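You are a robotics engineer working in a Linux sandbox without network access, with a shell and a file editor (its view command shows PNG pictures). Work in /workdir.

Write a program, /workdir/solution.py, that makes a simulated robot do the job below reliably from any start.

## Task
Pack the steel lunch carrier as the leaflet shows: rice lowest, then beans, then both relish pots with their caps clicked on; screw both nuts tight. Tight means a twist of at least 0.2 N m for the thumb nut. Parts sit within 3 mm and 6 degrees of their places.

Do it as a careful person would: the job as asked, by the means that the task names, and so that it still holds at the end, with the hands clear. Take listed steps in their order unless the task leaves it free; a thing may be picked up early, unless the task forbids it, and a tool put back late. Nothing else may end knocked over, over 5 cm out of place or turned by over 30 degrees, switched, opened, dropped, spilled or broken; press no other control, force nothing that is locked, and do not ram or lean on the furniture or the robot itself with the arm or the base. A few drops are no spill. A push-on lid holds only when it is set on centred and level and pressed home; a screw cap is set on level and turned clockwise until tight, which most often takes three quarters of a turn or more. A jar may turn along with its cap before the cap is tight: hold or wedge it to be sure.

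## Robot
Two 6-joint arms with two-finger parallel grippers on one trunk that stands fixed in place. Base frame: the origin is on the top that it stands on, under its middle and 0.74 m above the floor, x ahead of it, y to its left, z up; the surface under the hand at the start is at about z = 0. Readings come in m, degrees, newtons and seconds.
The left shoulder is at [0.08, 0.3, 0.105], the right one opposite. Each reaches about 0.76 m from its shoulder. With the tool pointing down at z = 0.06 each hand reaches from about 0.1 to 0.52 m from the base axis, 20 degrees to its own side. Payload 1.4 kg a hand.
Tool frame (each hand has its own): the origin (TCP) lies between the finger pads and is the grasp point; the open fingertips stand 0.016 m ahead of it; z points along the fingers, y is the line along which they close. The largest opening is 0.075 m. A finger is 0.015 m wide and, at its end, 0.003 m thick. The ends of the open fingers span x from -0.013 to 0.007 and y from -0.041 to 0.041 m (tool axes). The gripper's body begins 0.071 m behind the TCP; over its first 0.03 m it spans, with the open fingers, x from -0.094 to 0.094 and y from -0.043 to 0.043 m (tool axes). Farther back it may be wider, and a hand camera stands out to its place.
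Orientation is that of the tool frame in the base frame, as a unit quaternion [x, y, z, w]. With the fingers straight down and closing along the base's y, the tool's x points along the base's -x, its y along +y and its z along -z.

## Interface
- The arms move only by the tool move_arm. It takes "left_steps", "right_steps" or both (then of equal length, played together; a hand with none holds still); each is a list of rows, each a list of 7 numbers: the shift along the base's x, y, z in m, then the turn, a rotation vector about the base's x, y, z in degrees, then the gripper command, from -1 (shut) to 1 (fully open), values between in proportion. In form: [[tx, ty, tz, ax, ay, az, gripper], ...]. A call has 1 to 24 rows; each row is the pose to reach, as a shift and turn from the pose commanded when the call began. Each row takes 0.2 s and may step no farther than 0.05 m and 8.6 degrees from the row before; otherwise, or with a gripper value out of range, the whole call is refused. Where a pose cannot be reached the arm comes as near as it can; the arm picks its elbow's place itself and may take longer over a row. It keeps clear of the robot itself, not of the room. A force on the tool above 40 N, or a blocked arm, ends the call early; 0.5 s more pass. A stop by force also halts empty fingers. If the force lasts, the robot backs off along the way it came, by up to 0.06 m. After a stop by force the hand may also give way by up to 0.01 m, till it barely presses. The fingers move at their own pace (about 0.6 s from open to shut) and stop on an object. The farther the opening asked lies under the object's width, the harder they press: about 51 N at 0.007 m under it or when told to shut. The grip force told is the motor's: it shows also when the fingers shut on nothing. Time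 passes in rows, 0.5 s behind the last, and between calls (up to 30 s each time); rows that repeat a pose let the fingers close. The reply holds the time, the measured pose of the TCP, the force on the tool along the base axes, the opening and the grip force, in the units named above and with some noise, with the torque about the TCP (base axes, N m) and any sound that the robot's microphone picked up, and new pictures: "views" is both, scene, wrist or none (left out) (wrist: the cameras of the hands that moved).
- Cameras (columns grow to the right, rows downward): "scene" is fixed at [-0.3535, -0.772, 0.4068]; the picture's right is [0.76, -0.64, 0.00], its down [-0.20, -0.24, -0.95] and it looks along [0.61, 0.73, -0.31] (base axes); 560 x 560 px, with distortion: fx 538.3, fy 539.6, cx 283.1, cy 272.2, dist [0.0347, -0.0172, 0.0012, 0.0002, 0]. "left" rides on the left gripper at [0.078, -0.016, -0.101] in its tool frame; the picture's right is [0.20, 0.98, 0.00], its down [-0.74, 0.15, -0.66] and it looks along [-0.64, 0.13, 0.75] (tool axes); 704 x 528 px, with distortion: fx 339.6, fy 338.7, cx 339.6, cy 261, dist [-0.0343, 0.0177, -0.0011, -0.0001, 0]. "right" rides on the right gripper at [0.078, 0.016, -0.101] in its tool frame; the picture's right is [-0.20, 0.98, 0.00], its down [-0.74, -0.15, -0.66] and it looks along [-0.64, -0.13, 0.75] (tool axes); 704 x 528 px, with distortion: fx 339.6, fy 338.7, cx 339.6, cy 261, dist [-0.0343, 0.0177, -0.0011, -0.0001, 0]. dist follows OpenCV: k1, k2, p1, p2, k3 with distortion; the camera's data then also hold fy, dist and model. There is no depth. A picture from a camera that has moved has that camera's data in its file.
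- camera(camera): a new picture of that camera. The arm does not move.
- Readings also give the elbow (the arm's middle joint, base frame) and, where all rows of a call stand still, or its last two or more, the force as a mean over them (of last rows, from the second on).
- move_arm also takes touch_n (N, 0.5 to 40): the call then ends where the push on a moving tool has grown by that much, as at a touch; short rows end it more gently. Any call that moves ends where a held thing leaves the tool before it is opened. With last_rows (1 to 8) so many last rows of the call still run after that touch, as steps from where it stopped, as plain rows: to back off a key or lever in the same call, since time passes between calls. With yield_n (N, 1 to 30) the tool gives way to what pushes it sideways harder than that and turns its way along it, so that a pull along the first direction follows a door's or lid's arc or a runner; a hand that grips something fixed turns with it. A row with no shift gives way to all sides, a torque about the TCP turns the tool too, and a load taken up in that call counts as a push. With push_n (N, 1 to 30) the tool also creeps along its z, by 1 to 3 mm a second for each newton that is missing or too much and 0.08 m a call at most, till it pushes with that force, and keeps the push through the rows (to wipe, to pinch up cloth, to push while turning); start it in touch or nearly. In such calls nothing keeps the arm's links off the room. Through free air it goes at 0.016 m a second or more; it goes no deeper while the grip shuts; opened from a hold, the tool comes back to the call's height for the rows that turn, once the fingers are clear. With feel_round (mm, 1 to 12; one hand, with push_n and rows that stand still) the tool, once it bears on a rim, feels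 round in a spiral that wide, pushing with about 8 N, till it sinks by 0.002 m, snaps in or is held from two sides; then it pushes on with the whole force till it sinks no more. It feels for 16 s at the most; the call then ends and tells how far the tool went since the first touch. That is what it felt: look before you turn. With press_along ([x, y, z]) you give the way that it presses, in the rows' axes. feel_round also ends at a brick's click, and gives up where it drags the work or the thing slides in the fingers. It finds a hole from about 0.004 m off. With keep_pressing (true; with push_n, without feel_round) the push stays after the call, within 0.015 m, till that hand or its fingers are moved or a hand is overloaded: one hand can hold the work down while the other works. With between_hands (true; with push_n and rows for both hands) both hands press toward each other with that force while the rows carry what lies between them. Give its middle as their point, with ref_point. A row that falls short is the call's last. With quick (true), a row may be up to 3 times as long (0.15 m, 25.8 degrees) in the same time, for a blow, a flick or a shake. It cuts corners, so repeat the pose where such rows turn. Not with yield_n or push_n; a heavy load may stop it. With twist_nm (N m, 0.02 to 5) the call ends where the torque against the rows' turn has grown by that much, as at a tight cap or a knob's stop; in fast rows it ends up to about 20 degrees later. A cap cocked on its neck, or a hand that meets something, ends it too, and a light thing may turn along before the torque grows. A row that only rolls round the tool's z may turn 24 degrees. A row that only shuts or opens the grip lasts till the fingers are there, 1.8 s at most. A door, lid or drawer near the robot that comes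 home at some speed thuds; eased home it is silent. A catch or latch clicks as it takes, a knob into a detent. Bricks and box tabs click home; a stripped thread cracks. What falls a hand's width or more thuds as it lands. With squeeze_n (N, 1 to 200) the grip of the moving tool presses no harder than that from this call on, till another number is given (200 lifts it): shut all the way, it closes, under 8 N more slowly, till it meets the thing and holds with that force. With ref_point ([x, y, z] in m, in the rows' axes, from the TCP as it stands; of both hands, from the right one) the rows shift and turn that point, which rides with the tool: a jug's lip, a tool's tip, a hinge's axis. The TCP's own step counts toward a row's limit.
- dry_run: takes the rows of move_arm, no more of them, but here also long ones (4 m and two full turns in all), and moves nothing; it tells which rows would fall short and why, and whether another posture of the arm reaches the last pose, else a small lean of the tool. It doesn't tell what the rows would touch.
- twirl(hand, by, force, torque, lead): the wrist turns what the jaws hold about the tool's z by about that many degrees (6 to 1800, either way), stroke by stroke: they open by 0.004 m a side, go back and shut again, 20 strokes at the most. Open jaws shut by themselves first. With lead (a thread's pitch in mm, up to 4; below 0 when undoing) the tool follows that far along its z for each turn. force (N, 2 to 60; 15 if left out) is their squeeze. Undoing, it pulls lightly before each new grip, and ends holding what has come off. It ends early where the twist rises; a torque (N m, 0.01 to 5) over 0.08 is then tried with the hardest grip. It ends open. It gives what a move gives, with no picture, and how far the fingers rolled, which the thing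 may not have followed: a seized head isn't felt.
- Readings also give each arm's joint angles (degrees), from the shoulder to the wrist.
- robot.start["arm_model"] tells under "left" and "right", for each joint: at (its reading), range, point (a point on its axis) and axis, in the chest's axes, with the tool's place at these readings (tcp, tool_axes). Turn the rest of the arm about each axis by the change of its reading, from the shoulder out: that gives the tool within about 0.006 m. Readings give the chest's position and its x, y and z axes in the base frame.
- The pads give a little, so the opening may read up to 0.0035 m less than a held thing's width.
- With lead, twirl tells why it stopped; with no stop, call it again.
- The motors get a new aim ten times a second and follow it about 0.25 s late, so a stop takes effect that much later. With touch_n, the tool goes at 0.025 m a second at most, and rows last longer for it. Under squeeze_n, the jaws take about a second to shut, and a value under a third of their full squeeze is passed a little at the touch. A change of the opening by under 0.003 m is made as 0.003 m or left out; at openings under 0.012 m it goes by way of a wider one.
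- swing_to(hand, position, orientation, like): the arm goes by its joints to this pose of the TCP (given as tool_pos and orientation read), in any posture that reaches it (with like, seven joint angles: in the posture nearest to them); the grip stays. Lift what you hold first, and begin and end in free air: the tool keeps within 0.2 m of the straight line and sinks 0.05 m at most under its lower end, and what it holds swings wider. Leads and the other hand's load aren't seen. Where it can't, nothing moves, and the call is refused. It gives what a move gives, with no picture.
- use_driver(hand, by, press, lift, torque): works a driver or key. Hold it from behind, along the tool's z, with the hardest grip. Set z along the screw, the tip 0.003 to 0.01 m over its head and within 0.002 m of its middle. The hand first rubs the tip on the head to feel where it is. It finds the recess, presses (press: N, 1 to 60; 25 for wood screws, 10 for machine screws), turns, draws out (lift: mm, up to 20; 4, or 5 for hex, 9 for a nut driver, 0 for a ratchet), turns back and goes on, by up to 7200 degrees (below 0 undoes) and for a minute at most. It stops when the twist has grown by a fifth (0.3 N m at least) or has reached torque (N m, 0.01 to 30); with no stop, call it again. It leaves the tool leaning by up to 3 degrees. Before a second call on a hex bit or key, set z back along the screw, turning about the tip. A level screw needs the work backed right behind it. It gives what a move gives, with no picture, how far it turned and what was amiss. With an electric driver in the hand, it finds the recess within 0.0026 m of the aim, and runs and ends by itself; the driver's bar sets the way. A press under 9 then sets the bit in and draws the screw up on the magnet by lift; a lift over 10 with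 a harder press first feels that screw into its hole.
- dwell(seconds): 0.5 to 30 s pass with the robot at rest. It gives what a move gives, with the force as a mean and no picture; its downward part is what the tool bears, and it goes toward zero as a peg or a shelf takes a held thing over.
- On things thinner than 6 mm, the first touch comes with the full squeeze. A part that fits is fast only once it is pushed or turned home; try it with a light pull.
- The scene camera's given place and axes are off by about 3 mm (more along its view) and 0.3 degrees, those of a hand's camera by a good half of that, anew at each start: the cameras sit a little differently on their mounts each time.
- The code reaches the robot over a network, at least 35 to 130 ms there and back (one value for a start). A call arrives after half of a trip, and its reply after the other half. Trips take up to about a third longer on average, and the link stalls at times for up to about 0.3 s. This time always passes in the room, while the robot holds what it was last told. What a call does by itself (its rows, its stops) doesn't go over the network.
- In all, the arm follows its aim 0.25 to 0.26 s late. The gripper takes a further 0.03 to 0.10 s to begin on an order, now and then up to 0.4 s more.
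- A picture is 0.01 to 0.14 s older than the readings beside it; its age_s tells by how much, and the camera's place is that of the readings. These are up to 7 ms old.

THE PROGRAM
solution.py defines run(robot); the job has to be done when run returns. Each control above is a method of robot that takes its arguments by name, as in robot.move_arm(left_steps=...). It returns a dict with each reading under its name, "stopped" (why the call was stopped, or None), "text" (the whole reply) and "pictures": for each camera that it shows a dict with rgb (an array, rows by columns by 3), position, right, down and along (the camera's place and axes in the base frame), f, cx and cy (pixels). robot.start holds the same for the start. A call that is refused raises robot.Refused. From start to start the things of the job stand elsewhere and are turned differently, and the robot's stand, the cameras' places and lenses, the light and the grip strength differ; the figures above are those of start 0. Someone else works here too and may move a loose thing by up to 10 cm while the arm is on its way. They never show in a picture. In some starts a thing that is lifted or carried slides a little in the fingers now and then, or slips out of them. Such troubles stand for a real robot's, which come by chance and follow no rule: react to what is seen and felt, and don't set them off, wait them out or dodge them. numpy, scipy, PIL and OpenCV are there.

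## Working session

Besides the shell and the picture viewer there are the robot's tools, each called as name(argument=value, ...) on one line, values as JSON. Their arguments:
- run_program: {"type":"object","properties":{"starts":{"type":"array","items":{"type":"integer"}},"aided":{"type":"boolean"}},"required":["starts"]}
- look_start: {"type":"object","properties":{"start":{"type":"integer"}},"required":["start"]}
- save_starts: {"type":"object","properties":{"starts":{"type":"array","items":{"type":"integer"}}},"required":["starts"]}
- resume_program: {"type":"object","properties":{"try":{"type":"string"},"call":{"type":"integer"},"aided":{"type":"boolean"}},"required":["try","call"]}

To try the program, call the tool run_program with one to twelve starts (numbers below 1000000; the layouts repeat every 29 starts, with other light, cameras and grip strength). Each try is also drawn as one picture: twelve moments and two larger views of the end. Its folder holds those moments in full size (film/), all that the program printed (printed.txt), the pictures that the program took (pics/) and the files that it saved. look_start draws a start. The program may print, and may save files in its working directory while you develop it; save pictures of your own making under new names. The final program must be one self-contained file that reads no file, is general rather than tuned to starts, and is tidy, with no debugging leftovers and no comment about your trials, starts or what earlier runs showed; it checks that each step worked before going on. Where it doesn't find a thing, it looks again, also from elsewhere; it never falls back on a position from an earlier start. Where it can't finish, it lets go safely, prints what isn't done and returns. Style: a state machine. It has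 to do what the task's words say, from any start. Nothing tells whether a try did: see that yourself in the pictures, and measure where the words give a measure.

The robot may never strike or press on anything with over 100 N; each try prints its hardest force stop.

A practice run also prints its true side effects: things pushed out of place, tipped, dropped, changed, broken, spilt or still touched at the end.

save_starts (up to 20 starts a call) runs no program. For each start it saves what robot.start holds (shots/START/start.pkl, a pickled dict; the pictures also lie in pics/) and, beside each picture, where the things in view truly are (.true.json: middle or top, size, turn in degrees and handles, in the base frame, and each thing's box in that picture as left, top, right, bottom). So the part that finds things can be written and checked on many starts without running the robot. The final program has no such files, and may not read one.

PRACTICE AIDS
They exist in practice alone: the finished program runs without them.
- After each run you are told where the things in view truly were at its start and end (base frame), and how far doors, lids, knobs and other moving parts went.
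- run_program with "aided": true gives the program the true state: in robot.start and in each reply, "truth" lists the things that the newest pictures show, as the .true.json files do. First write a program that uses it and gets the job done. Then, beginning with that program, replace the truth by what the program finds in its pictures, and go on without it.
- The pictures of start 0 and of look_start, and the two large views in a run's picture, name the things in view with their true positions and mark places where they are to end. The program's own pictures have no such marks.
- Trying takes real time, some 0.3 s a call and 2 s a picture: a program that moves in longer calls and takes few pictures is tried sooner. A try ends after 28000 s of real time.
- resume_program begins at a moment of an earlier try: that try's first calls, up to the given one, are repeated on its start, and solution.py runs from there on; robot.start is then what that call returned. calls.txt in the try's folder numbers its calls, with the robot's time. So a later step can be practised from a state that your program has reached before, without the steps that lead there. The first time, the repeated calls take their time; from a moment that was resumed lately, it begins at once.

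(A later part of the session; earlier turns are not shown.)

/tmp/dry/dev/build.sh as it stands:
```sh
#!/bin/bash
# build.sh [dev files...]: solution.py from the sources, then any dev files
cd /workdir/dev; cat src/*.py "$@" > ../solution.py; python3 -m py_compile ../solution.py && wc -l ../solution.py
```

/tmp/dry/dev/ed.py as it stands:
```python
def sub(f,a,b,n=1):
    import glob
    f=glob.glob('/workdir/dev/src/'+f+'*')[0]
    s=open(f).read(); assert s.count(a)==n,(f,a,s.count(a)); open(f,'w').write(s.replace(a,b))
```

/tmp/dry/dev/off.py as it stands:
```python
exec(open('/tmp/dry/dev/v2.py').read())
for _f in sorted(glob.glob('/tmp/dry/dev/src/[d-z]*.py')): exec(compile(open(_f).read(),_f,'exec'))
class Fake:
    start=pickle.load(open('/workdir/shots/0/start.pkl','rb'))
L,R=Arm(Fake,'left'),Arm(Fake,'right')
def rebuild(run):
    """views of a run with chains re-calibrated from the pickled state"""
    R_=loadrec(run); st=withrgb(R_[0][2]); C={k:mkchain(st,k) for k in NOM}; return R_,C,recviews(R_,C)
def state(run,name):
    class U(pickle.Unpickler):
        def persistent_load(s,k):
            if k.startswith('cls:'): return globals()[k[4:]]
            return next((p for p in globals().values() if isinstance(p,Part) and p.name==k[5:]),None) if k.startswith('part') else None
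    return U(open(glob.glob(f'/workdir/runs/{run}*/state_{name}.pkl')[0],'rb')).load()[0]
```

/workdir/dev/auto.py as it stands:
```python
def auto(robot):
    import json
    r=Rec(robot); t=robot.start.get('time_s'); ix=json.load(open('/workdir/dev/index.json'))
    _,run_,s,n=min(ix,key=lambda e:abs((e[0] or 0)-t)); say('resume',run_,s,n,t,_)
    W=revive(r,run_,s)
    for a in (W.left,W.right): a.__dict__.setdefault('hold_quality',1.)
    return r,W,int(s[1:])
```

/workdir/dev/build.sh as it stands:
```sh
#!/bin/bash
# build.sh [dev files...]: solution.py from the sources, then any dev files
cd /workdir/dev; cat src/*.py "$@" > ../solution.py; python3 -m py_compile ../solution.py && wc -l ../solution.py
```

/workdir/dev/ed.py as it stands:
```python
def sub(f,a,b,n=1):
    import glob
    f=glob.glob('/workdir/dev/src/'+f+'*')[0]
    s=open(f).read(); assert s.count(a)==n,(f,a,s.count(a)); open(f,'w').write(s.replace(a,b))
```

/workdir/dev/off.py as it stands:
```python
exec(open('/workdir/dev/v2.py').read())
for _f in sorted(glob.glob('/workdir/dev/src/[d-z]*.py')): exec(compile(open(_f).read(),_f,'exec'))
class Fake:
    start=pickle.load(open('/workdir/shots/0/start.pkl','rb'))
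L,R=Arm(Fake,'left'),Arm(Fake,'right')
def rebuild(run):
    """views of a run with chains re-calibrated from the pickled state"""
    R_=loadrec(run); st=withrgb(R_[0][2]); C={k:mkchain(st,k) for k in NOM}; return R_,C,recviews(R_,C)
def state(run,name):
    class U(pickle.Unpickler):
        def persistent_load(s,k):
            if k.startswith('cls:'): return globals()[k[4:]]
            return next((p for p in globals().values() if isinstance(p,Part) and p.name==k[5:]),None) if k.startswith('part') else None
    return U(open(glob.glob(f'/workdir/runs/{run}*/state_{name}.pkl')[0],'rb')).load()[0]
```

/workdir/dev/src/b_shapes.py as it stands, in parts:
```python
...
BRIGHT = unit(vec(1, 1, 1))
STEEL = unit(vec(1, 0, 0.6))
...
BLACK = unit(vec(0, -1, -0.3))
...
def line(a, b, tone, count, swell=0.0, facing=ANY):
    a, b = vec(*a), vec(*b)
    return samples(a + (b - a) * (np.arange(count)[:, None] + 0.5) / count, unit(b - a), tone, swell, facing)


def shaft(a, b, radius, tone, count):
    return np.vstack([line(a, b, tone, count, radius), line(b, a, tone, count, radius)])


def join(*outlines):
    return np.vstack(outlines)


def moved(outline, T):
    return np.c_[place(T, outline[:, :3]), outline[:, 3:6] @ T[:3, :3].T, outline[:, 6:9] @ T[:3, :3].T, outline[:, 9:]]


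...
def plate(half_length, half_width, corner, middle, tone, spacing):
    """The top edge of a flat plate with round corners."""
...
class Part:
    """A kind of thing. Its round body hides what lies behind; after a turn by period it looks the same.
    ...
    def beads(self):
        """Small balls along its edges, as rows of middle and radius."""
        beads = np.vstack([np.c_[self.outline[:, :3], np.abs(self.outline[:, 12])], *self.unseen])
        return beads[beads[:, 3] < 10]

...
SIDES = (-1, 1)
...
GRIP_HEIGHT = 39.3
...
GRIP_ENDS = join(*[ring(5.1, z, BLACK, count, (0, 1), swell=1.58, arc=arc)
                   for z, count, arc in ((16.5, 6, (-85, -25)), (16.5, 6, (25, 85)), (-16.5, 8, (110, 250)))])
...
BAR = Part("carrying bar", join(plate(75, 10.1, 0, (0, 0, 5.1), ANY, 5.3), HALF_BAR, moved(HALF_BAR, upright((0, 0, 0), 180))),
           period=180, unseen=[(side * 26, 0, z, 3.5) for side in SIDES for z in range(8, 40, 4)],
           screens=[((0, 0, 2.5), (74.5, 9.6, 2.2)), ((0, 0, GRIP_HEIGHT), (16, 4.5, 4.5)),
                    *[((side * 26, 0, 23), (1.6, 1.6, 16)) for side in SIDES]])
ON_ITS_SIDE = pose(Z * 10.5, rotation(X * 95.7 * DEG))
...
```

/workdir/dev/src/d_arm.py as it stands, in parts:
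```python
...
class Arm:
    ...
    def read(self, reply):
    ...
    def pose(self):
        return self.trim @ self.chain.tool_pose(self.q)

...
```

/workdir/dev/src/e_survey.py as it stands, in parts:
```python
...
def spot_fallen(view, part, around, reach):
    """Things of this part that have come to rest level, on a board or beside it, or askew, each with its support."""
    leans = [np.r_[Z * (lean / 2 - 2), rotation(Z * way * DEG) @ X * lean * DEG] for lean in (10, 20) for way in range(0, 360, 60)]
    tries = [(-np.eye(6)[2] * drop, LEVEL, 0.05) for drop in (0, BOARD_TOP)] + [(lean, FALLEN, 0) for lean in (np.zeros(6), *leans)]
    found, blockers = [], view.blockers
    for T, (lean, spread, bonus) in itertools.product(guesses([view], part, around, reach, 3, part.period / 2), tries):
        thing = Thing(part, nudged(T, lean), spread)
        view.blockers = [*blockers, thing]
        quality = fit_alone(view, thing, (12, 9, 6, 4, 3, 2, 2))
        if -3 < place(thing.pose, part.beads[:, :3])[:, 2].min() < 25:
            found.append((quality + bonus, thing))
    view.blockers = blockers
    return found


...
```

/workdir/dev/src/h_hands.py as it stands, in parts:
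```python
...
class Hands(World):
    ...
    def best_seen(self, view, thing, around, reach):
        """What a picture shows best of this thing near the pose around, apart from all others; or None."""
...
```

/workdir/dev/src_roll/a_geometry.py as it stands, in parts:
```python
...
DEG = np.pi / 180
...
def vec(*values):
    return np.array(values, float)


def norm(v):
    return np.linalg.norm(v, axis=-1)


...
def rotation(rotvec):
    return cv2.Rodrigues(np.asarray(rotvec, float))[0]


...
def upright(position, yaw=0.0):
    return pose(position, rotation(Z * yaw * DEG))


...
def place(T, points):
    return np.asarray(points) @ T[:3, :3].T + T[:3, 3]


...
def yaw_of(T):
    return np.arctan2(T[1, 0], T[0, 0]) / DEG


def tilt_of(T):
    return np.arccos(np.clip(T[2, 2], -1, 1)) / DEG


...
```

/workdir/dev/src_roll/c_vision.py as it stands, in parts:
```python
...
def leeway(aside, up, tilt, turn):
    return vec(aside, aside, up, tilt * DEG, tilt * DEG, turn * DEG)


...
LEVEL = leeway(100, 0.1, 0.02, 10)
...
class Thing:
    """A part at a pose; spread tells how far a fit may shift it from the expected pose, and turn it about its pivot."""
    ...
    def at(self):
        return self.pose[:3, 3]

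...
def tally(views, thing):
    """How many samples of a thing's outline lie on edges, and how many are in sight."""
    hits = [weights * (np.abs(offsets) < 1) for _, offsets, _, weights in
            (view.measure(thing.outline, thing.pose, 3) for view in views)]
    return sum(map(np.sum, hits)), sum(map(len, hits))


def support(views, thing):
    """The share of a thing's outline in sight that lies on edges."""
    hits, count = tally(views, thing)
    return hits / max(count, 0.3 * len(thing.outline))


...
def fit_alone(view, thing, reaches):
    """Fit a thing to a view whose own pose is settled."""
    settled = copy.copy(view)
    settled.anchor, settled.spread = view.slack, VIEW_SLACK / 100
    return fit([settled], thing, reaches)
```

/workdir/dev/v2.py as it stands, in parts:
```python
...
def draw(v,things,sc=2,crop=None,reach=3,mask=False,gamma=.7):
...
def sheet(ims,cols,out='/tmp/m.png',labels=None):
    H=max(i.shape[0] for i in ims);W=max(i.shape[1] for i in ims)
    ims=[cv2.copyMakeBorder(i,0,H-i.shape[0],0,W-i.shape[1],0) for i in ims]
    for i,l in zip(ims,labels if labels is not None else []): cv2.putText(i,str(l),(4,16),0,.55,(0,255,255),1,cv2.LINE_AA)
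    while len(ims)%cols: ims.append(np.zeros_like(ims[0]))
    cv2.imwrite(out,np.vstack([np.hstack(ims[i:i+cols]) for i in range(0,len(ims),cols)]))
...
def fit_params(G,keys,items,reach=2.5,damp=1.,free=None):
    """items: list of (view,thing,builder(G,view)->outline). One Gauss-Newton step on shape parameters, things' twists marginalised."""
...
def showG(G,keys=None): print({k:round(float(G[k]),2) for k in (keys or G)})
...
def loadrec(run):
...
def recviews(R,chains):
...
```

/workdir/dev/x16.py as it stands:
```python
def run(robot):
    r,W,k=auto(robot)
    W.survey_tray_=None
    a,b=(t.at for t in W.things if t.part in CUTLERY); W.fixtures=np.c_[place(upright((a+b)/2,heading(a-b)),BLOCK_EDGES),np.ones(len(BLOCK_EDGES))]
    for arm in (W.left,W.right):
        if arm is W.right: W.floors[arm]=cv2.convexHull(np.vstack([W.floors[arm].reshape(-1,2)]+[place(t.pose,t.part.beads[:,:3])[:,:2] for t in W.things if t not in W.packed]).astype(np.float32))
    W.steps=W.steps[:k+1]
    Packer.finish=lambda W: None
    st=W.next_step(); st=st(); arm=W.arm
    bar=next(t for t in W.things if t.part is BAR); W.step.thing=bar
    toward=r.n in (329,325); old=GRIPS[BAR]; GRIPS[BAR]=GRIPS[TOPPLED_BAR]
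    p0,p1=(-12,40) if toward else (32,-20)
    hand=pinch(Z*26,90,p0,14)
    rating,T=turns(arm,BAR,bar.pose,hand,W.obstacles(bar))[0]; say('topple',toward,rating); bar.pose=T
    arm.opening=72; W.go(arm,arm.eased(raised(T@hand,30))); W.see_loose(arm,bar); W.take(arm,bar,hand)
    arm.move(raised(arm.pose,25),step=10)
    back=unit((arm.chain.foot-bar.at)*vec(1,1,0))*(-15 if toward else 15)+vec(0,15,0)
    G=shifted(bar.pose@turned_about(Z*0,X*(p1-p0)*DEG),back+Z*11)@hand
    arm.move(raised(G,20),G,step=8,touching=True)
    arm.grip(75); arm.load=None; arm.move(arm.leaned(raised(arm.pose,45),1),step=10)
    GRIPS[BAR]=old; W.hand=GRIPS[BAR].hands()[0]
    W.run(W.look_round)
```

View /tmp/m.png

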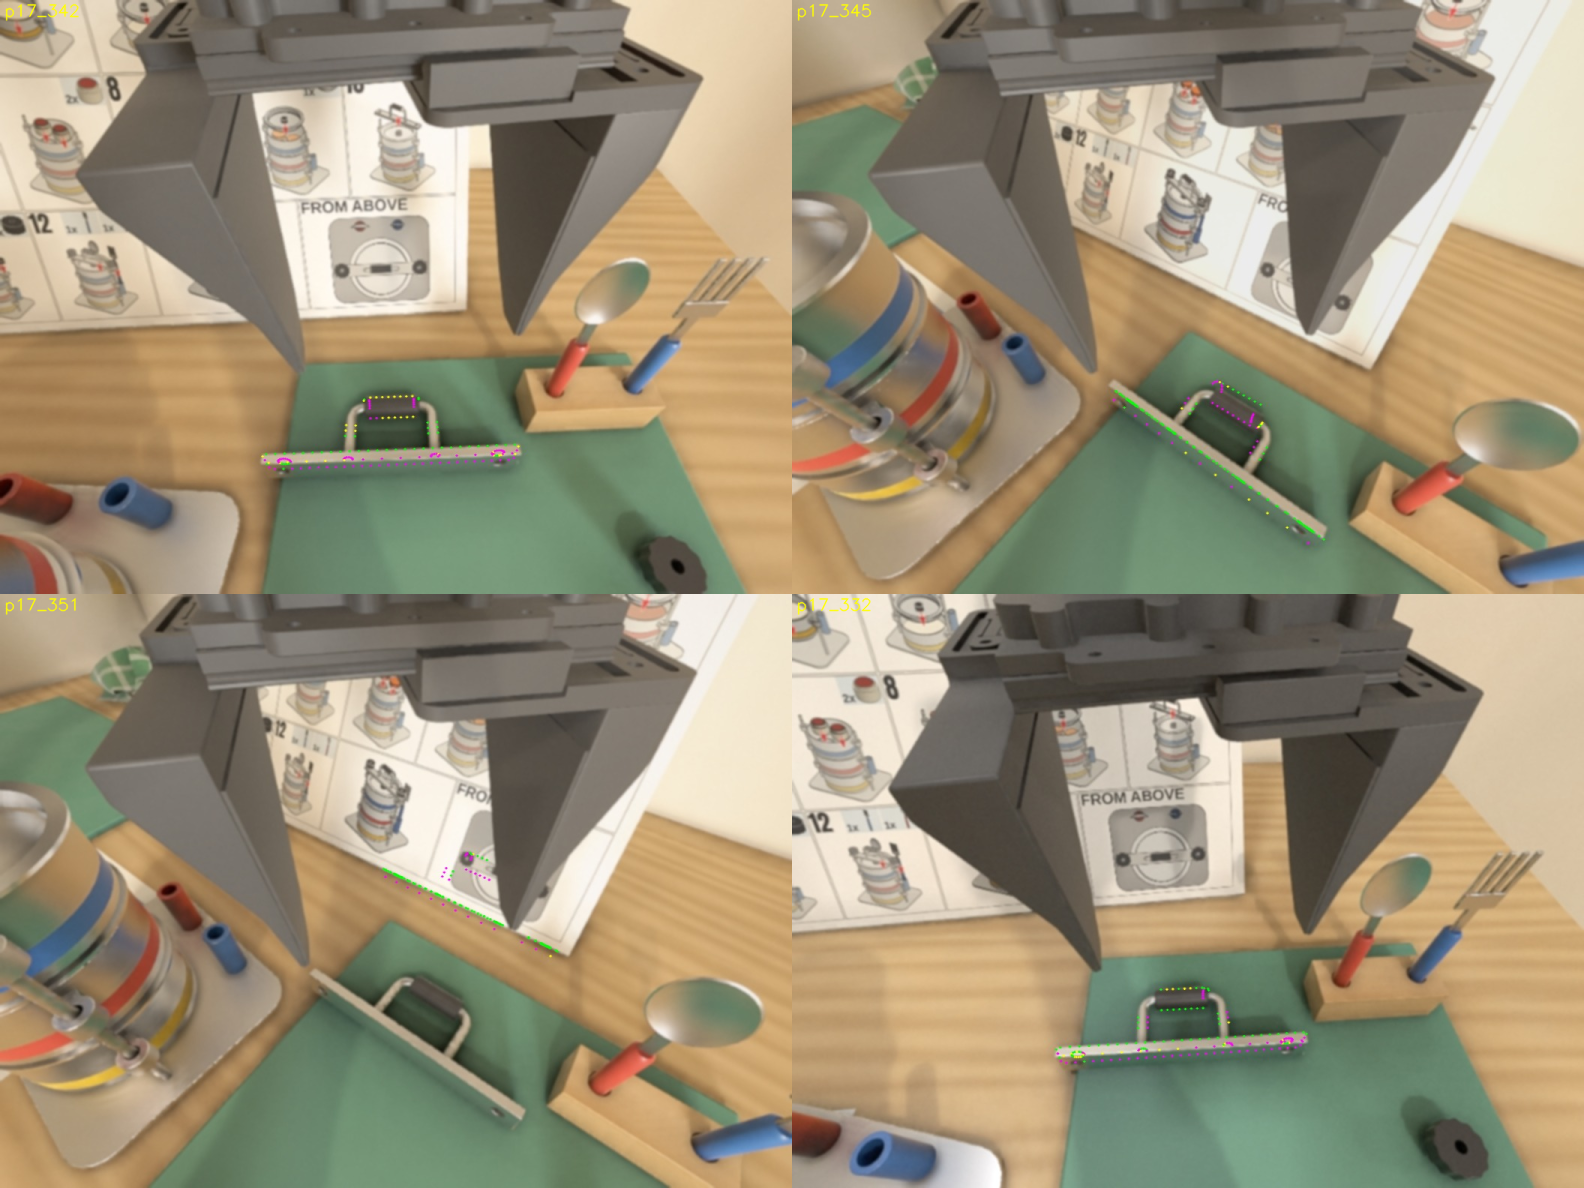

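```bash
cd /workdir/dev; cat > /tmp/e.py <<'EOF'
from ed import sub
sub('b_','''TOPPLED_BAR = Part("toppled bar", moved(BAR.outline, ON_ITS_SIDE), period=360, screens=[((0, -2.5, 10), (74.5, 1.5, 9))])''',
'''HANDLE = join(moved(GRIP_ENDS, pose(Z * GRIP_HEIGHT, rotation(Y * 90 * DEG))),
              line((-16, 0, GRIP_HEIGHT), (16, 0, GRIP_HEIGHT), BLACK, 12, 6.67), shaft((26, 0, 16), (26, 0, 30), 3, BRIGHT, 6))
TOPPLED_BAR = Part("toppled bar", moved(join(
    moved(plate(75, 2.55, 0, (0, 0, 0), BRIGHT, 3), pose((0, 10.1, 2.55), rotation(-X * 90 * DEG)))[np.r_[:50:2, 50:52, 52:102:2, 102:104]],
    HANDLE, moved(HANDLE, upright((0, 0, 0), 180))), ON_ITS_SIDE), period=360)''')
EOF
python3 /tmp/e.py
cat > tb.py <<'EOF'
exec(open('/workdir/dev/off.py').read())
say=lambda *a,**k:None; drawn=lambda *a:None
print(len(TOPPLED_BAR.outline))
run,lo,hi=sys.argv[1],int(sys.argv[2]),int(sys.argv[3]); x,y,yaw=map(float,sys.argv[4:7])
R_=loadrec(run); W=state(run,'s10'); arm=W.right
keep=[(k,kw,r if lo<=i<=hi else dict(r,pictures={})) for i,(k,kw,r) in enumerate(R_)]
V=recviews(keep,{'right':arm.chain}); ims=[];lab=[]
for v in V:
    t=Thing(TOPPLED_BAR,upright((x,y,8),yaw),LEVEL); v.blockers=[t]
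    q=fit_alone(v,t,(12,9,6,4,3,2,2)); print(v.n,round(q,2),t.at,yaw_of(t.pose),tally([v],t))
    ims.append(draw(v,[t],2,600)); lab.append(v.n)
sheet(ims[:6],3,labels=lab)
EOF
python3 tb.py 060 15 80 306 -247 90
```

```text
220
17 0.55 [ 306.39 -246.92    8.  ] 90.28805739320995 (np.float64(47.00631341576124), 86)
20 0.5 [ 306.48 -247.02    8.  ] 90.30197069661565 (np.float64(45.66013957792998), 91)
23 0.58 [ 304.57 -245.87    8.  ] 90.02466197698 (np.float64(53.15274408508796), 91)
26 0.5 [ 306.37 -247.14    8.  ] 90.16078126187833 (np.float64(45.274727130104424), 90)
29 0.49 [ 306.43 -245.57    8.  ] 91.16384820368923 (np.float64(46.09262673343126), 95)
32 0.0 [ 306. -247.    8.] 90.0 (np.float64(0.0), 0)
35 0.65 [ 307.15 -246.22    8.  ] 89.95691624538526 (np.float64(49.13736543011056), 76)
38 0.26 [ 305.82 -246.75    8.  ] 90.28987244718351 (np.float64(17.294922636350403), 46)
41 0.0 [ 306. -247.    8.] 90.0 (np.float64(0.0), 0)
44 0.47 [ 306.58 -247.55    8.  ] 90.04332207943438 (np.float64(48.57631851922814), 104)
47 0.06 [ 304.58 -247.01    8.  ] 90.28173144659048 (np.float64(4.0), 4)
50 0.46 [ 306.43 -247.7     8.  ] 90.17669877212708 (np.float64(45.45634495390253), 99)
53 0.0 [ 306. -247.    8.] 90.0 (np.float64(0.0), 0)
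56 0.39 [ 306.26 -245.5     8.  ] 91.6048351823584 (np.float64(34.01717988337948), 87)
59 0.59 [ 306.14 -246.12    8.  ] 90.1724168145035 (np.float64(50.47165522707488), 86)
62 0.53 [ 304.36 -245.91    8.  ] 90.10104267486498 (np.float64(47.39620771030058), 90)
65 0.54 [ 306.31 -246.44    8.  ] 90.18108885271874 (np.float64(46.28113713754009), 86)
68 0.53 [ 306.29 -246.91    8.  ] 90.29583893181578 (np.float64(48.002929341990594), 91)
72 0.52 [ 301.25 -242.1     8.  ] 89.50251439993686 (np.float64(37.795425685359675), 73)
75 0.5 [ 306.33 -246.72    8.  ] 90.02009555000878 (np.float64(45.322165681629656), 91)
78 0.45 [ 306.13 -245.08    8.  ] 91.2293285754963 (np.float64(44.013413467161605), 97)Traceback (most recent call last):
  File "/tmp/e.py", line 1, in <module>
    from ed import sub
ModuleNotFoundError: No module named 'ed'
```

View /tmp/m.png

```text
read_image /tmp/m.png failed: ret.returncode=1, ret.stderr=b'convert: the picture is 4224x2112 pixels; each side may be at most 4096\n'
```

```bash
cd /workdir/dev; PYTHONPATH=. python3 /tmp/e.py; sed -i 's/    ims.append(draw(v,\[t\],2,600)); lab.append(v.n)/    if tally([v],t)[1]>20: ims.append(draw(v,[t],2,600)); lab.append(v.n)/' tb.py; python3 tb.py 060 15 80 306 -247 90 | cut -c1-100
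```

```text
142
17 0.56 [ 305.4 -247.     8. ] 89.97678345225813 (np.float64(64.96874288279372), 116)
20 0.57 [ 305.67 -246.76    8.  ] 89.99831968261996 (np.float64(68.67064926877008), 121)
23 0.49 [ 304.57 -245.91    8.  ] 90.03755821459886 (np.float64(59.85108308883437), 121)
26 0.57 [ 305.6  -246.57    8.  ] 89.96394756203736 (np.float64(67.49763183785794), 118)
29 0.44 [ 306.31 -246.9     8.  ] 90.8590451647245 (np.float64(33.93076988992839), 78)
32 0.0 [ 306. -247.    8.] 90.0 (np.float64(0.0), 0)
35 0.37 [ 306.28 -246.47    8.  ] 90.72136922651046 (np.float64(22.707594548433327), 61)
38 0.46 [ 305.81 -246.76    8.  ] 90.25032542584181 (np.float64(28.702874551396725), 62)
41 0.0 [ 306. -247.    8.] 90.0 (np.float64(0.0), 0)
44 0.61 [ 306.25 -247.47    8.  ] 89.86850891996326 (np.float64(64.21998147874885), 105)
47 0.14 [ 304.58 -247.01    8.  ] 90.28108537936717 (np.float64(6.0), 6)
50 0.51 [ 305.85 -247.61    8.  ] 89.9564764231653 (np.float64(52.99101463861755), 103)
53 0.0 [ 306. -247.    8.] 90.0 (np.float64(0.0), 0)
56 0.43 [ 306.07 -246.1     8.  ] 90.68585758624104 (np.float64(36.29390637261687), 84)
59 0.59 [ 305.6  -246.46    8.  ] 90.5141444903254 (np.float64(67.90991411386261), 116)
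62 0.44 [ 304.37 -247.08    7.99] 90.11129365450091 (np.float64(53.01050938856106), 120)
65 0.57 [ 305.23 -246.41    8.  ] 89.91381268311298 (np.float64(66.37740527940527), 116)
68 0.58 [ 305.53 -246.72    8.  ] 89.95298500878182 (np.float64(69.94513293011781), 121)
72 0.3 [ 301.01 -248.38    8.  ] 90.07575324868777 (np.float64(35.18532317944295), 117)
75 0.46 [ 305.42 -246.29    8.  ] 89.79745632130452 (np.float64(55.24803136504514), 121)
78 0.38 [ 305.99 -246.8     8.  ] 90.79992016714164 (np.float64(30.381663224968126), 79)
```

View /tmp/m.png

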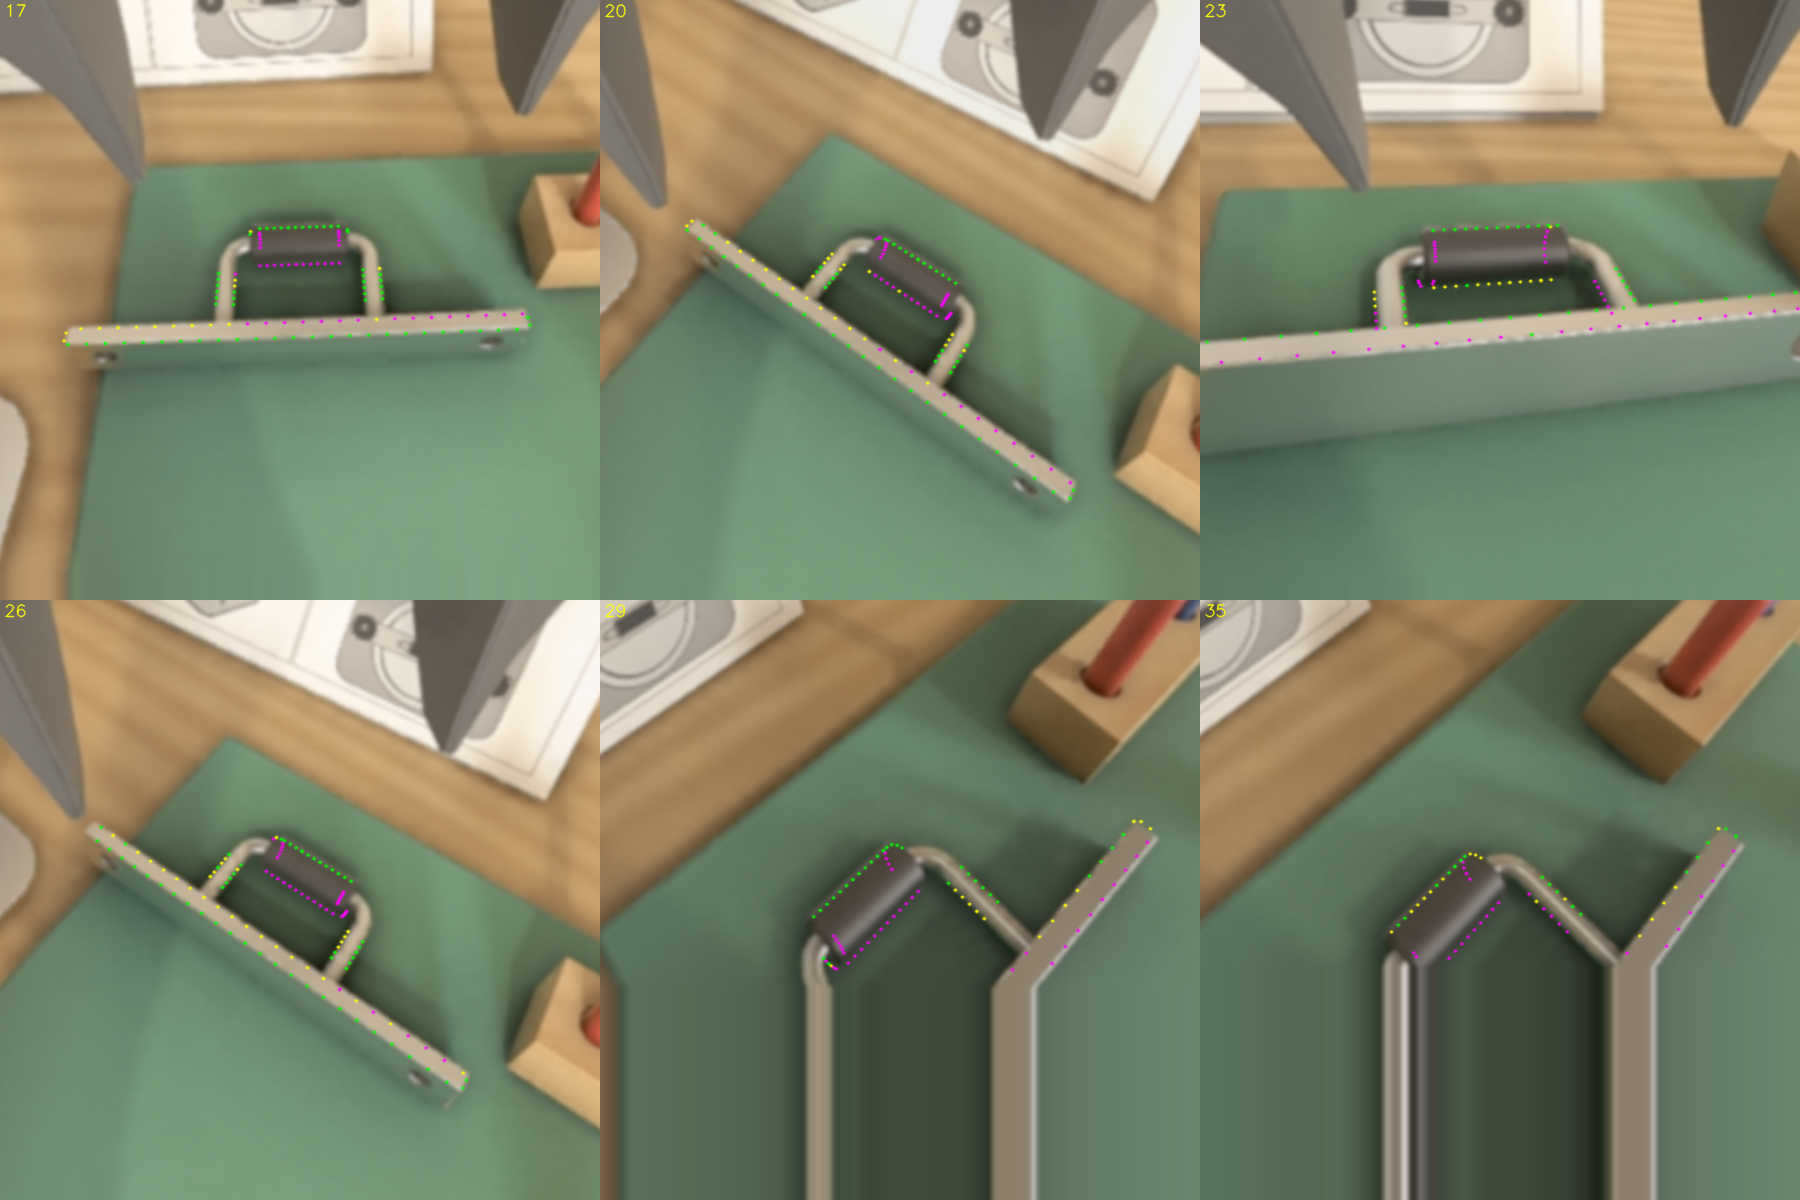

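```bash
cd /workdir/dev; cat > tb2.py <<'EOF'
exec(open('/workdir/dev/off.py').read())
def build(G,v=None):
    t,gz,gr,gl,px,pr,hl,h=(G[k] for k in ('t','gz','gr','gl','px','pr','hl','h'))
    half=join(line((-hl,-t*1.0,h),(hl,-t*1.0,h),STEEL,1)[:0],
              shaft((px,-16,G['pz']),(px,-30,G['pz']-1.4),pr,STEEL,6))
    A=[line((hl,G['y0'],h),(-hl,G['y0'],h),STEEL,22), line((-hl,G['y0']-t,h-.6),(hl,G['y0']-t,h-.6),STEEL,22),
       line((hl,G['y0']-t+1,h),(hl,G['y0']-1,h),STEEL,3), line((-hl,G['y0']-1,h),(-hl,G['y0']-t+1,h),STEEL,3)]
    A+=[shaft((s*px,-16,G['pz']),(s*px,-30,G['pz']-1.4),pr,STEEL,6) for s in SIDES]
    A+=[shaft((-15,-gz,gr),(15,-gz,gr),gr,BLACK,10)]
    return join(*A)
G=dict(t=6.,gz=39.3,gr=6.67,gl=18,px=26.,pr=3.,hl=75.,h=20.5,y0=-1.,pz=8.9)
items=[]
for run,lo,hi,x,y,yaw in (('060',15,80,306,-247,90),('059',12,32,279.6,-258.6,89.4)):
    R_=loadrec(run); W=state(run,'s10'); arm=W.right
    keep=[(k,kw,r if lo<=i<=hi else dict(r,pictures={})) for i,(k,kw,r) in enumerate(R_)]
    for v in recviews(keep,{'right':arm.chain}):
        t=Thing(Part('x',build(G)),upright((x,y,8),yaw),leeway(100,.5,.2,10))
        q=fit_alone(v,t,(12,9,6,4,3,2,2))
        if tally([v],t)[1]>60: items.append((v,t,build)); print(run,v.n,round(q,2),end='; ')
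keys=['t','gz','gr','px','pr','hl','h','pz']
for i in range(6): r=fit_params(G,keys,items,3 if i<3 else 2)
print(); showG(G); print(r)
print([round(support([v],t),2) for v,t,_ in items])
sheet([draw(v,[t],2,600) for v,t,_ in items[:3]+items[-3:]],3)
EOF
python3 tb2.py
```

```text
060 17 0.85; 060 20 0.8; 060 23 0.65; 060 26 0.86; 060 44 0.65; 060 50 0.71; 060 59 0.87; 060 62 0.59; 060 65 0.89; 060 68 0.83; 060 72 0.39; 060 75 0.74; 059 16 0.81; 059 19 0.8; 059 22 0.64; 059 25 0.86; 059 28 0.84; 059 31 0.71; 
{'t': 6.12, 'gz': 39.56, 'gr': 6.36, 'gl': 18.0, 'px': 25.97, 'pr': 2.59, 'hl': 74.61, 'h': 19.64, 'y0': -1.0, 'pz': 9.29}
0.18671551673551684
[np.float64(0.92), np.float64(0.91), np.float64(0.89), np.float64(0.9), np.float64(0.84), np.float64(0.9), np.float64(0.92), np.float64(0.85), np.float64(0.92), np.float64(0.91), np.float64(0.42), np.float64(0.89), np.float64(0.99), np.float64(0.98), np.float64(0.84), np.float64(0.98), np.float64(0.99), np.float64(0.94)]
```

View /tmp/m.png

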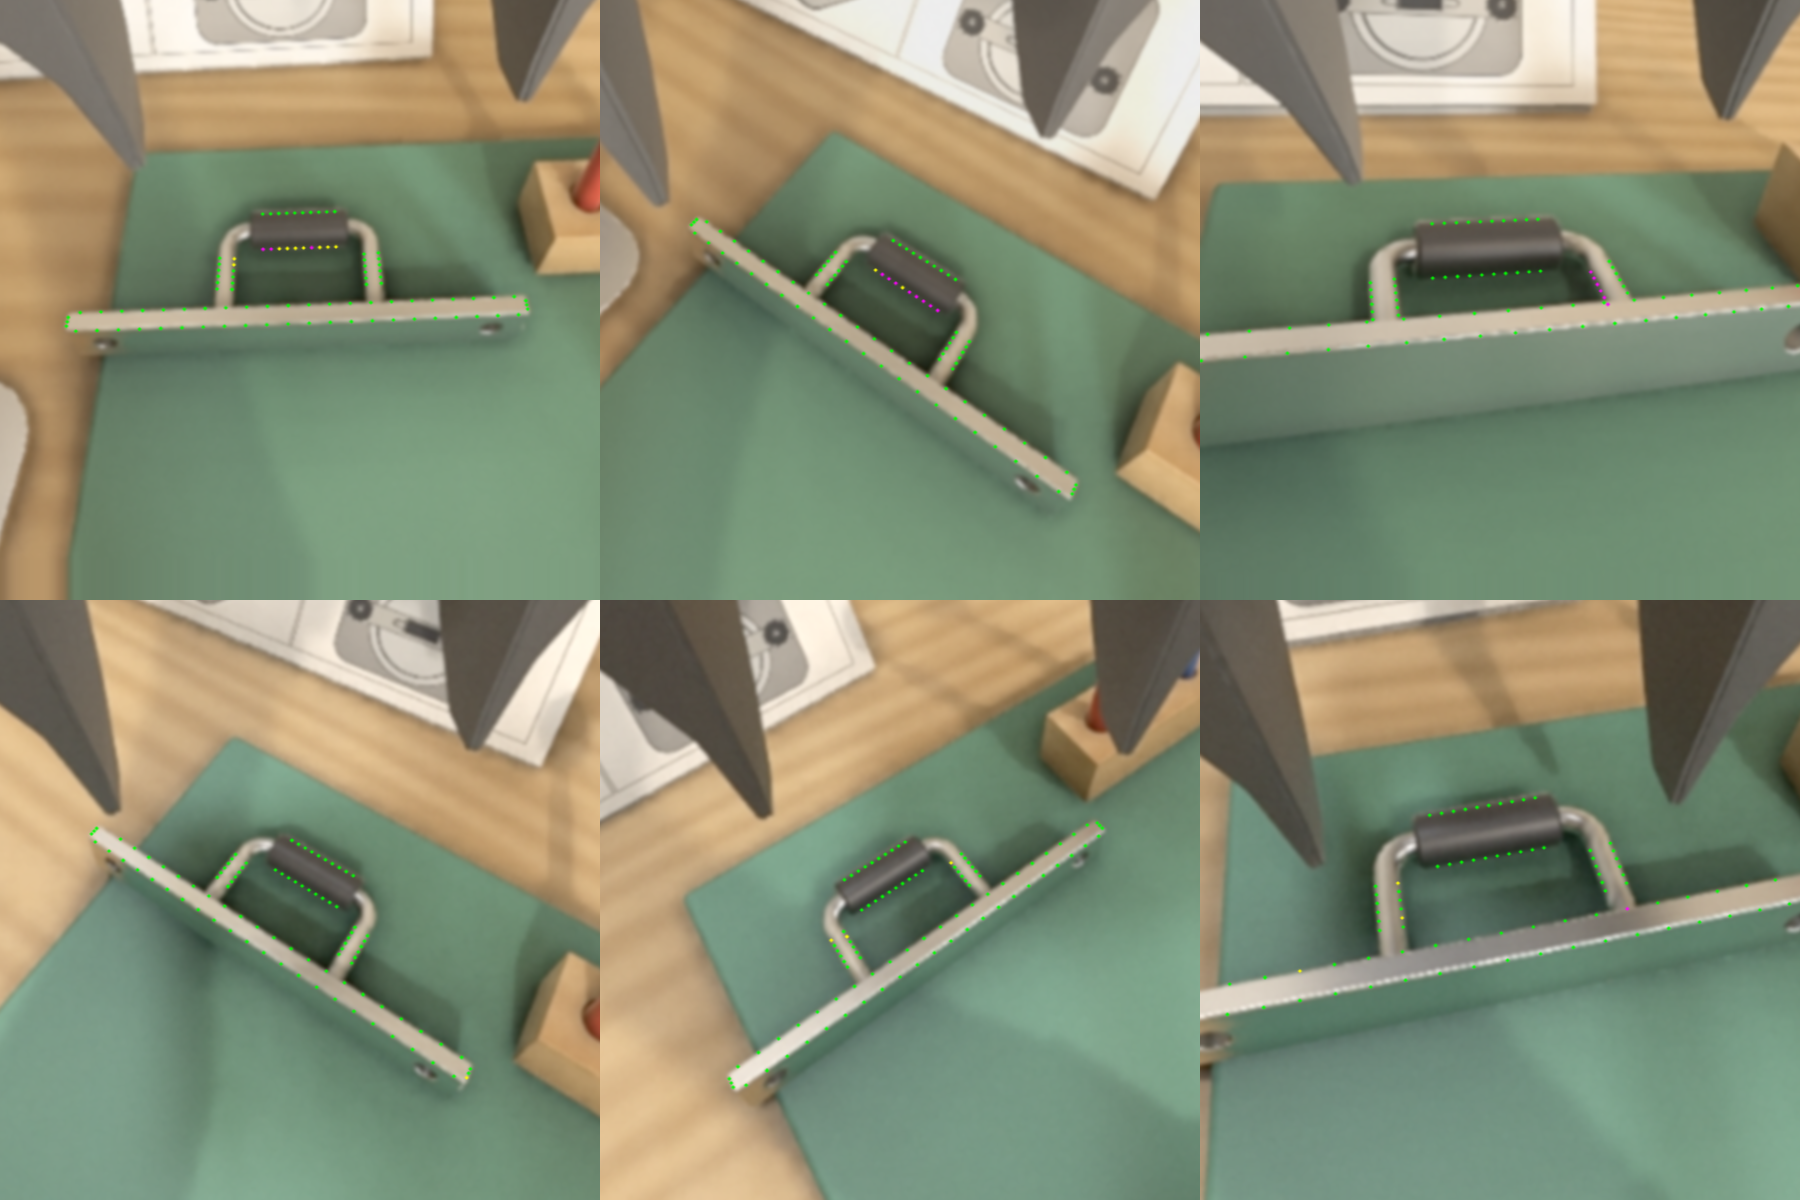

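```bash
cd /workdir/dev; cat > /tmp/e.py <<'EOF'
from ed import sub
import re
s=open('src/b_shapes.py').read()
a=s.index('HANDLE = join'); b=s.index('BARS = ')
s=s[:a]+'''TOPPLED_BAR = Part("toppled bar", join(
    line((74.6, -1, 19.6), (-74.6, -1, 19.6), STEEL, 22), line((-74.6, -7.1, 19), (74.6, -7.1, 19), STEEL, 22),
    *[line((side * 74.6, -4 - side * 2, 19.4), (side * 74.6, -4 + side * 2, 19.4), STEEL, 3) for side in SIDES],
    *[shaft((side * 26, -16, 9.3), (side * 26, -30, 7.9), 2.6, STEEL, 6) for side in SIDES],
    shaft((-15, -39.6, 6.4), (15, -39.6, 6.4), 6.4, BLACK, 10)),
    period=360, least=0.6, unseen=[(x, y, 0.2, 0) for x in range(-72, 73, 8) for y in (1, -5)])
'''+s[b:]
open('src/b_shapes.py','w').write(s)
sub('e_','''    leans = [np.r_[Z * (lean / 2 - 2), rotation(Z * way * DEG) @ X * lean * DEG] for lean in (10, 20) for way in range(0, 360, 60)]
''','''    steepest = 28 if part.radius else 6
    leans = [np.r_[Z * (lean / 2 - 2), rotation(Z * way * DEG) @ X * lean * DEG]
             for lean in range(10, steepest, 10) for way in range(0, 360, 60)]
''')
sub('e_','''        if -3 < place(thing.pose, part.beads[:, :3])[:, 2].min() < 25:''','''        if tilt_of(thing.pose) < steepest and -3 < place(thing.pose, part.beads[:, :3])[:, 2].min() < 25:''')
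EOF
PYTHONPATH=. python3 /tmp/e.py
cat > f1.py <<'EOF'
exec(open('/workdir/dev/off.py').read())
say=lambda *a,**k:print(*[round(float(x),2) if isinstance(x,float) else x for x in a]); drawn=lambda *a:None
run,st,side,name,lo,hi=sys.argv[1:7]; lo,hi=int(lo),int(hi)
R_=loadrec(run); W=state(run,st); arm=getattr(W,side); part=globals()[name]
for t in W.things: t.outline=t.part.outline
W.left.robot=type('R',(),{'n':0})
keep=[(k,kw,r if lo<=i<=hi else dict(r,pictures={})) for i,(k,kw,r) in enumerate(R_)]
V=recviews(keep,{side:arm.chain})
xy=vec(*map(float,sys.argv[7:9]))
thing=min((t for t in W.things if t.part is part and t not in W.packed),key=lambda t:norm(t.at[:2]-vec(*map(float,sys.argv[9:11]))))
ims=[];lab=[]
for v in V:
    t0=time.time(); print(v.n,end=' '); T=W.best_seen(v,thing,upright((*xy,8)),float(sys.argv[11]) if len(sys.argv)>11 else 120)
    ims.append(cv2.resize(draw(v,[T] if T is not None else [],1),None,fx=.6,fy=.6)); lab.append(v.n)
print('last',round(time.time()-t0,1),'s')
sheet(ims[:9],3,labels=lab)
EOF
python3 f1.py 060 s10 right BAR 15 70 300 -260 300 -260 | sed 's/np.float64//g' | cut -c1-130; python3 f1.py 059 s10 right BAR 12 66 280 -260 300 -260 | sed 's/np.float64//g' | cut -c1-130
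```

```text
Still running in the background as job /tmp/bash_jobs.1000/143c6eb6c6c9 (pid 15522).
```

```bash
cat /tmp/bash_jobs.1000/143c6eb6c6c9/stdout /tmp/bash_jobs.1000/143c6eb6c6c9/stderr; nproc; uptime
```

```text
17   seen carrying bar 0.97 (array([ 305.68, -247.03,    8.  ]), (90.13773505127585), (0.00018562264316003066))
20   seen carrying bar 0.96 (array([ 305.88, -247.04,    8.  ]), (90.15168179234186), (0.00017401909267445638))
23   seen carrying bar 0.94 (array([ 304.48, -246.1 ,    8.01]), (89.92995441767842), (0.000590906356396815))
26   seen carrying bar 0.95 (array([ 305.78, -246.88,    8.  ]), (90.10168846450561), (0.00014600028625203184))
29   seen carrying bar 0.45 (array([ 310.74, -244.97,    8.  ]), (85.737514357517), (2.425378439131177e-05))
32   seen carrying bar 0.9 (array([ 411.76, -130.07,   12.28]), (-89.51921129829122), (5.846042643225495))
35   seen carrying bar 0.47 (array([ 310.38, -246.98,    8.  ]), (85.89641033597883), (6.49766058738365e-05))
38   seen carrying bar 0.68 (array([ 311.7 , -246.61,    8.  ]), (90.375544468359), (1.4209625421253986e-05))
41   seen carrying bar 0.55 (array([ 419.53, -172.29,    8.  ]), (91.4852459394323), (7.65307000009603e-05))
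44   seen carrying bar 0.9 (array([ 306.65, -246.44,    5.51]), (90.04932613308469), (1.6325393224988989))
47   seen carrying bar 0.43 (array([ 405.17, -149.97,   -0.  ]), (-88.43534843965546), (4.182619578303747e-06))
50   seen carrying bar 0.95 (array([ 305.7 , -247.54,    8.  ]), (90.03945282980087), (0.00022759434043201482))
53   seen carrying bar 0.38 (array([ 325.8 , -378.55,    9.52]), (90.94475814743872), (5.4573946315060065))
56   seen carrying bar 0.95 (array([ 305.71, -246.09,    8.  ]), (89.89423217942084), (4.052502962544369e-05))
59   seen carrying bar 0.97 (array([ 305.45, -246.15,    8.  ]), (90.02338874432488), (0.00010962599902100307))
62   seen carrying bar 0.91 (array([ 304.3 , -246.57,    8.01]), (89.94428999976749), (0.0007984856121527258))
65   seen carrying bar 0.97 (array([ 305.54, -246.4 ,    8.  ]), (89.93281544234036), (9.081760073173325e-05))
68   seen carrying bar 0.96 (array([ 305.71, -246.76,    8.  ]), (90.10851850622198), (0.00015659474850246213))
last 31.9 s
2
 16:18:34 up 15:17,  0 users,  load average: 1.00, 0.97, 0.71
```

```bash
tail -12 /tmp/bash_jobs.1000/143c6eb6c6c9/stdout; cd /workdir/dev; sed -i 's/toward=r.n in (329,325)/toward=n0 in (329,325)/; s/^    W.survey_tray_=None/    n0=r.n/' x16.py; ./build.sh rec.py auto.py x16.py
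```

```text
16   seen carrying bar 1.04 (array([ 279.35, -258.88,    8.  ]), (89.47533939030183), (5.2678595030635075e-05))
19   seen carrying bar 1.03 (array([ 279.07, -259.1 ,    8.  ]), (89.25831637777523), (0.00017506524002267702))
22   seen carrying bar 0.89 (array([ 276.94, -257.85,    7.99]), (89.34990228732909), (9.654439775008522e-05))
25   seen carrying bar 1.03 (array([ 279.03, -258.83,    8.  ]), (89.34908476037626), (0.0001481094275807372))
28   seen carrying bar 1.04 (array([ 278.95, -258.41,    8.  ]), (89.16940594493435), (9.505303991364663e-05))
31   seen carrying bar 1.01 (array([ 278.54, -258.62,    8.  ]), (89.20114115969943), (0.0004623954833889899))
36   seen carrying bar 0.64 (array([ 384.72, -241.79,   17.97]), (-88.1505039617192), (2.925967112342001))
46   seen carrying bar 0.84 (array([ 279.52, -280.05,    8.01]), (-144.57446152413615), (0.00035619350571203083))
52   seen carrying bar 0.4 (array([ 322.35, -154.75,   19.71]), (-92.74423402321048), (5.193406974523119))
62   seen carrying bar 0.99 (array([ 281.02, -279.07,    8.  ]), (5.458606144609649), (0.001014885154079213))
65   seen carrying bar 0.94 (array([ 281.09, -278.48,    7.99]), (5.6141199731021025), (0.0006928629582349823))
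last 32.3 s
2171 ../solution.py
```

resume_program(try="049_start123", call=325)

```text
start 123: the program ran to its end; ended at 714 s after 67 calls; force stops 0; side effects: none; picture: runs/061_start123/film.png
truly, at the start (base frame, m): lunch carrier frame middle [0.261, -0.083, 0.084], turned -95.0 degrees; rice tin middle [0.255, 0.314, 0.031], turned 0.0 degrees; dished tin lid middle [0.413, 0.444, 0.015], turned 180.0 degrees; bean tin middle [0.255, 0.184, 0.031], turned 0.0 degrees; dished tin lid middle [0.413, 0.314, 0.015], turned 180.0 degrees; relish tin middle [0.255, 0.444, 0.031], turned 0.0 degrees; dished tin lid middle [0.413, 0.184, 0.015], turned 180.0 degrees; relish pot middle [0.21, -0.221, 0.02], turned 180.0 degrees; relish pot middle [0.21, -0.289, 0.02], turned 180.0 degrees; carrying bar middle [0.34, -0.266, 0.032], turned -90.0 degrees; red lunch spoon middle [0.37, -0.356, 0.078], turned -90.0 degrees; blue lunch fork middle [0.37, -0.406, 0.077], turned -90.0 degrees; relish pot cap middle [0.278, -0.221, 0.013], turned 180.0 degrees; thumb nut middle [0.21, -0.396, 0.016], turned 180.0 degrees; relish pot cap middle [0.278, -0.289, 0.013], turned 180.0 degrees; thumb nut middle [0.278, -0.396, 0.016], turned 180.0 degrees
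truly, at the end (base frame, m): lunch carrier frame middle [0.261, -0.083, 0.084], turned -95.0 degrees; rice tin middle [0.247, -0.082, 0.029], turned -95.0 degrees; dished tin lid middle [0.247, -0.083, 0.144], turned 86.0 degrees; bean tin middle [0.248, -0.082, 0.077], turned -95.0 degrees; dished tin lid middle [0.248, -0.081, 0.096], turned 141.0 degrees; relish tin middle [0.247, -0.081, 0.125], turned -95.0 degrees; dished tin lid middle [0.248, -0.083, 0.048], turned 173.0 degrees; carrying bar middle [0.247, -0.082, 0.174], turned -95.0 degrees; red lunch spoon middle [0.37, -0.356, 0.078], turned -90.0 degrees; blue lunch fork middle [0.37, -0.406, 0.077], turned -90.0 degrees; thumb nut middle [0.21, -0.396, 0.016], turned 180.0 degrees; thumb nut middle [0.278, -0.396, 0.016], turned 180.0 degrees; large green board middle [0.325, 0.314, 0.004], turned -90.0 degrees; small green board middle [0.295, -0.311, 0.019], turned -90.0 degrees; lunch carrier leaflet middle [0.555, -0.106, 0.133], turned -89.0 degrees; green checked napkin middle [0.602, 0.398, 0.02], its own corners [[0.612, 0.414, 0.001], [0.508, 0.465, 0.001], [0.529, 0.312, 0.001], [0.682, 0.33, 0.011]], 27% lying open
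```

```bash
cd /workdir/dev; cat ../runs/061*/log.txt | sed 's/np.float64//g' | cut -c1-150 | head -50
```

```text
resume 049_start123 s10 325 538.6 538.6
== state s10 at call 325
clock 0.01 cpu 0.39 sim 538.6
===== carrying bar
topple True 8.86
   loose 0.83 [-0.27  0.12 -0.   -0.    0.   -0.2 ] [ 0.07 -0.03  0.09  0.02 -0.05  0.  ]
    nb thumb nut 0.63 0.79
  shut 56.7 56.9 [ 0.62 -0.26  0.48 -0.01 -0.1   0.15]
> look_round 338
  seen carrying bar 0.8 (array([ 319.67, -239.98,    8.  ]), (-90.32350425753364), (5.832592641330926e-05))
  seen carrying bar 0.86 (array([ 318.89, -240.38,    8.33]), (-90.65219976771908), (3.211796077944375))
> start_over 344
> choose 344
  # 345 dry_run {'every row is in reach': ''}
  grasp toppled bar 8.94 [ 318.89 -240.38    8.33] pitch 35.0 yaw -0.65
> pick 345
   loose 0.96 [-1.26 -0.28 -0.14  1.47 -3.26  0.49] [ 0.18  0.04  0.04 -0.02  0.01  0.  ]
  shut 56.4 57.0 [-0.02 -0.53  0.2  -0.17 -0.14  0.16]
   load [0.78, 0.8] 2 [-3.51  0.06  0.16 -0.63  1.16 -1.54] 56.4
> right_bar 353
  spot 1369 30 8.63 [ 270. -230.    8.]
> look_round 360
  seen toppled bar 0.87 (array([ 271.31, -228.99,    8.  ]), (168.62652477895693), (0.0001125881119159605))
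  seen toppled bar 0.97 (array([ 271.66, -228.52,    7.99]), (-11.418725603892945), (0.0004931376182390663))
> start_over 367
> choose 367
  suited [(5.5, 28), (5.5, 35), ((3.6), 20)]
  grasp carrying bar 8.87 [ 271.66 -228.52    7.99] pitch 28.0 yaw -11.42
> pick 367
   loose 0.86 [-1.11  0.5   0.   -0.    0.   -0.07] [ 0.28 -0.13 -0.11  0.17 -0.12 -0.  ]
    nb thumb nut 0.63 0.81
  shut 13.2 56.6 [-0.25  0.35 -0.53  0.17 -0.07  0.02]
   load [0.89, 0.83] 4 [-0.01 -0.32 -0.02 -0.32  0.08 -0.11] 13.2
> carry 375
  carry 8.83
   load [0.83, 0.73] 4 [-0.36  0.14  0.04  0.    0.13  0.18] 13.2
   carrier 0.7 163 [ 0.17 -0.12 -0.06] [-0.8   0.54 -0.73  0.06 -0.2   0.21] n=163 on=0.76 off=0.14
   carrier 0.56 165 [ 1.33 -0.72 -0.41] [-0.19  0.1  -0.67  0.02 -0.26  0.02] n=165 on=0.74 off=0.12
   base [-0.08 -0.05 -0.   -0.    0.   -0.03]
> line_up 378
   load [0.78, 0.7] 4 [ 0.04 -0.25  0.06  0.03 -0.03  0.12] 13.2
   carrier 0.67 236 [0.04 0.   0.08] [-0.19 -0.02 -0.26 -0.    0.13 -0.17] n=236 on=0.70 off=0.21
   carrier 0.55 237 [-0.2   0.06  0.31] [ 0.03 -0.01 -0.32  0.02  0.15 -0.  ] n=237 on=0.71 off=0.21
   base [ 0.12  0.    0.    0.    0.   -0.01]
  set [ 0.23  0.2  -0.12  0.32  0.19 -0.29]
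> lower 385
  down 6.0 [-0.04 -0.11  0.29 -0.17 -0.1   0.25] [1.8 2.7 2.5]
  push [-0.19  0.26  0.1  -0.27  0.27  0.24] [1.7 1.6 1.1]
  down 0 [-0.19  0.26  0.1  -0.27  0.27  0.24] [1.7 1.6 1.1]
> release 387
```

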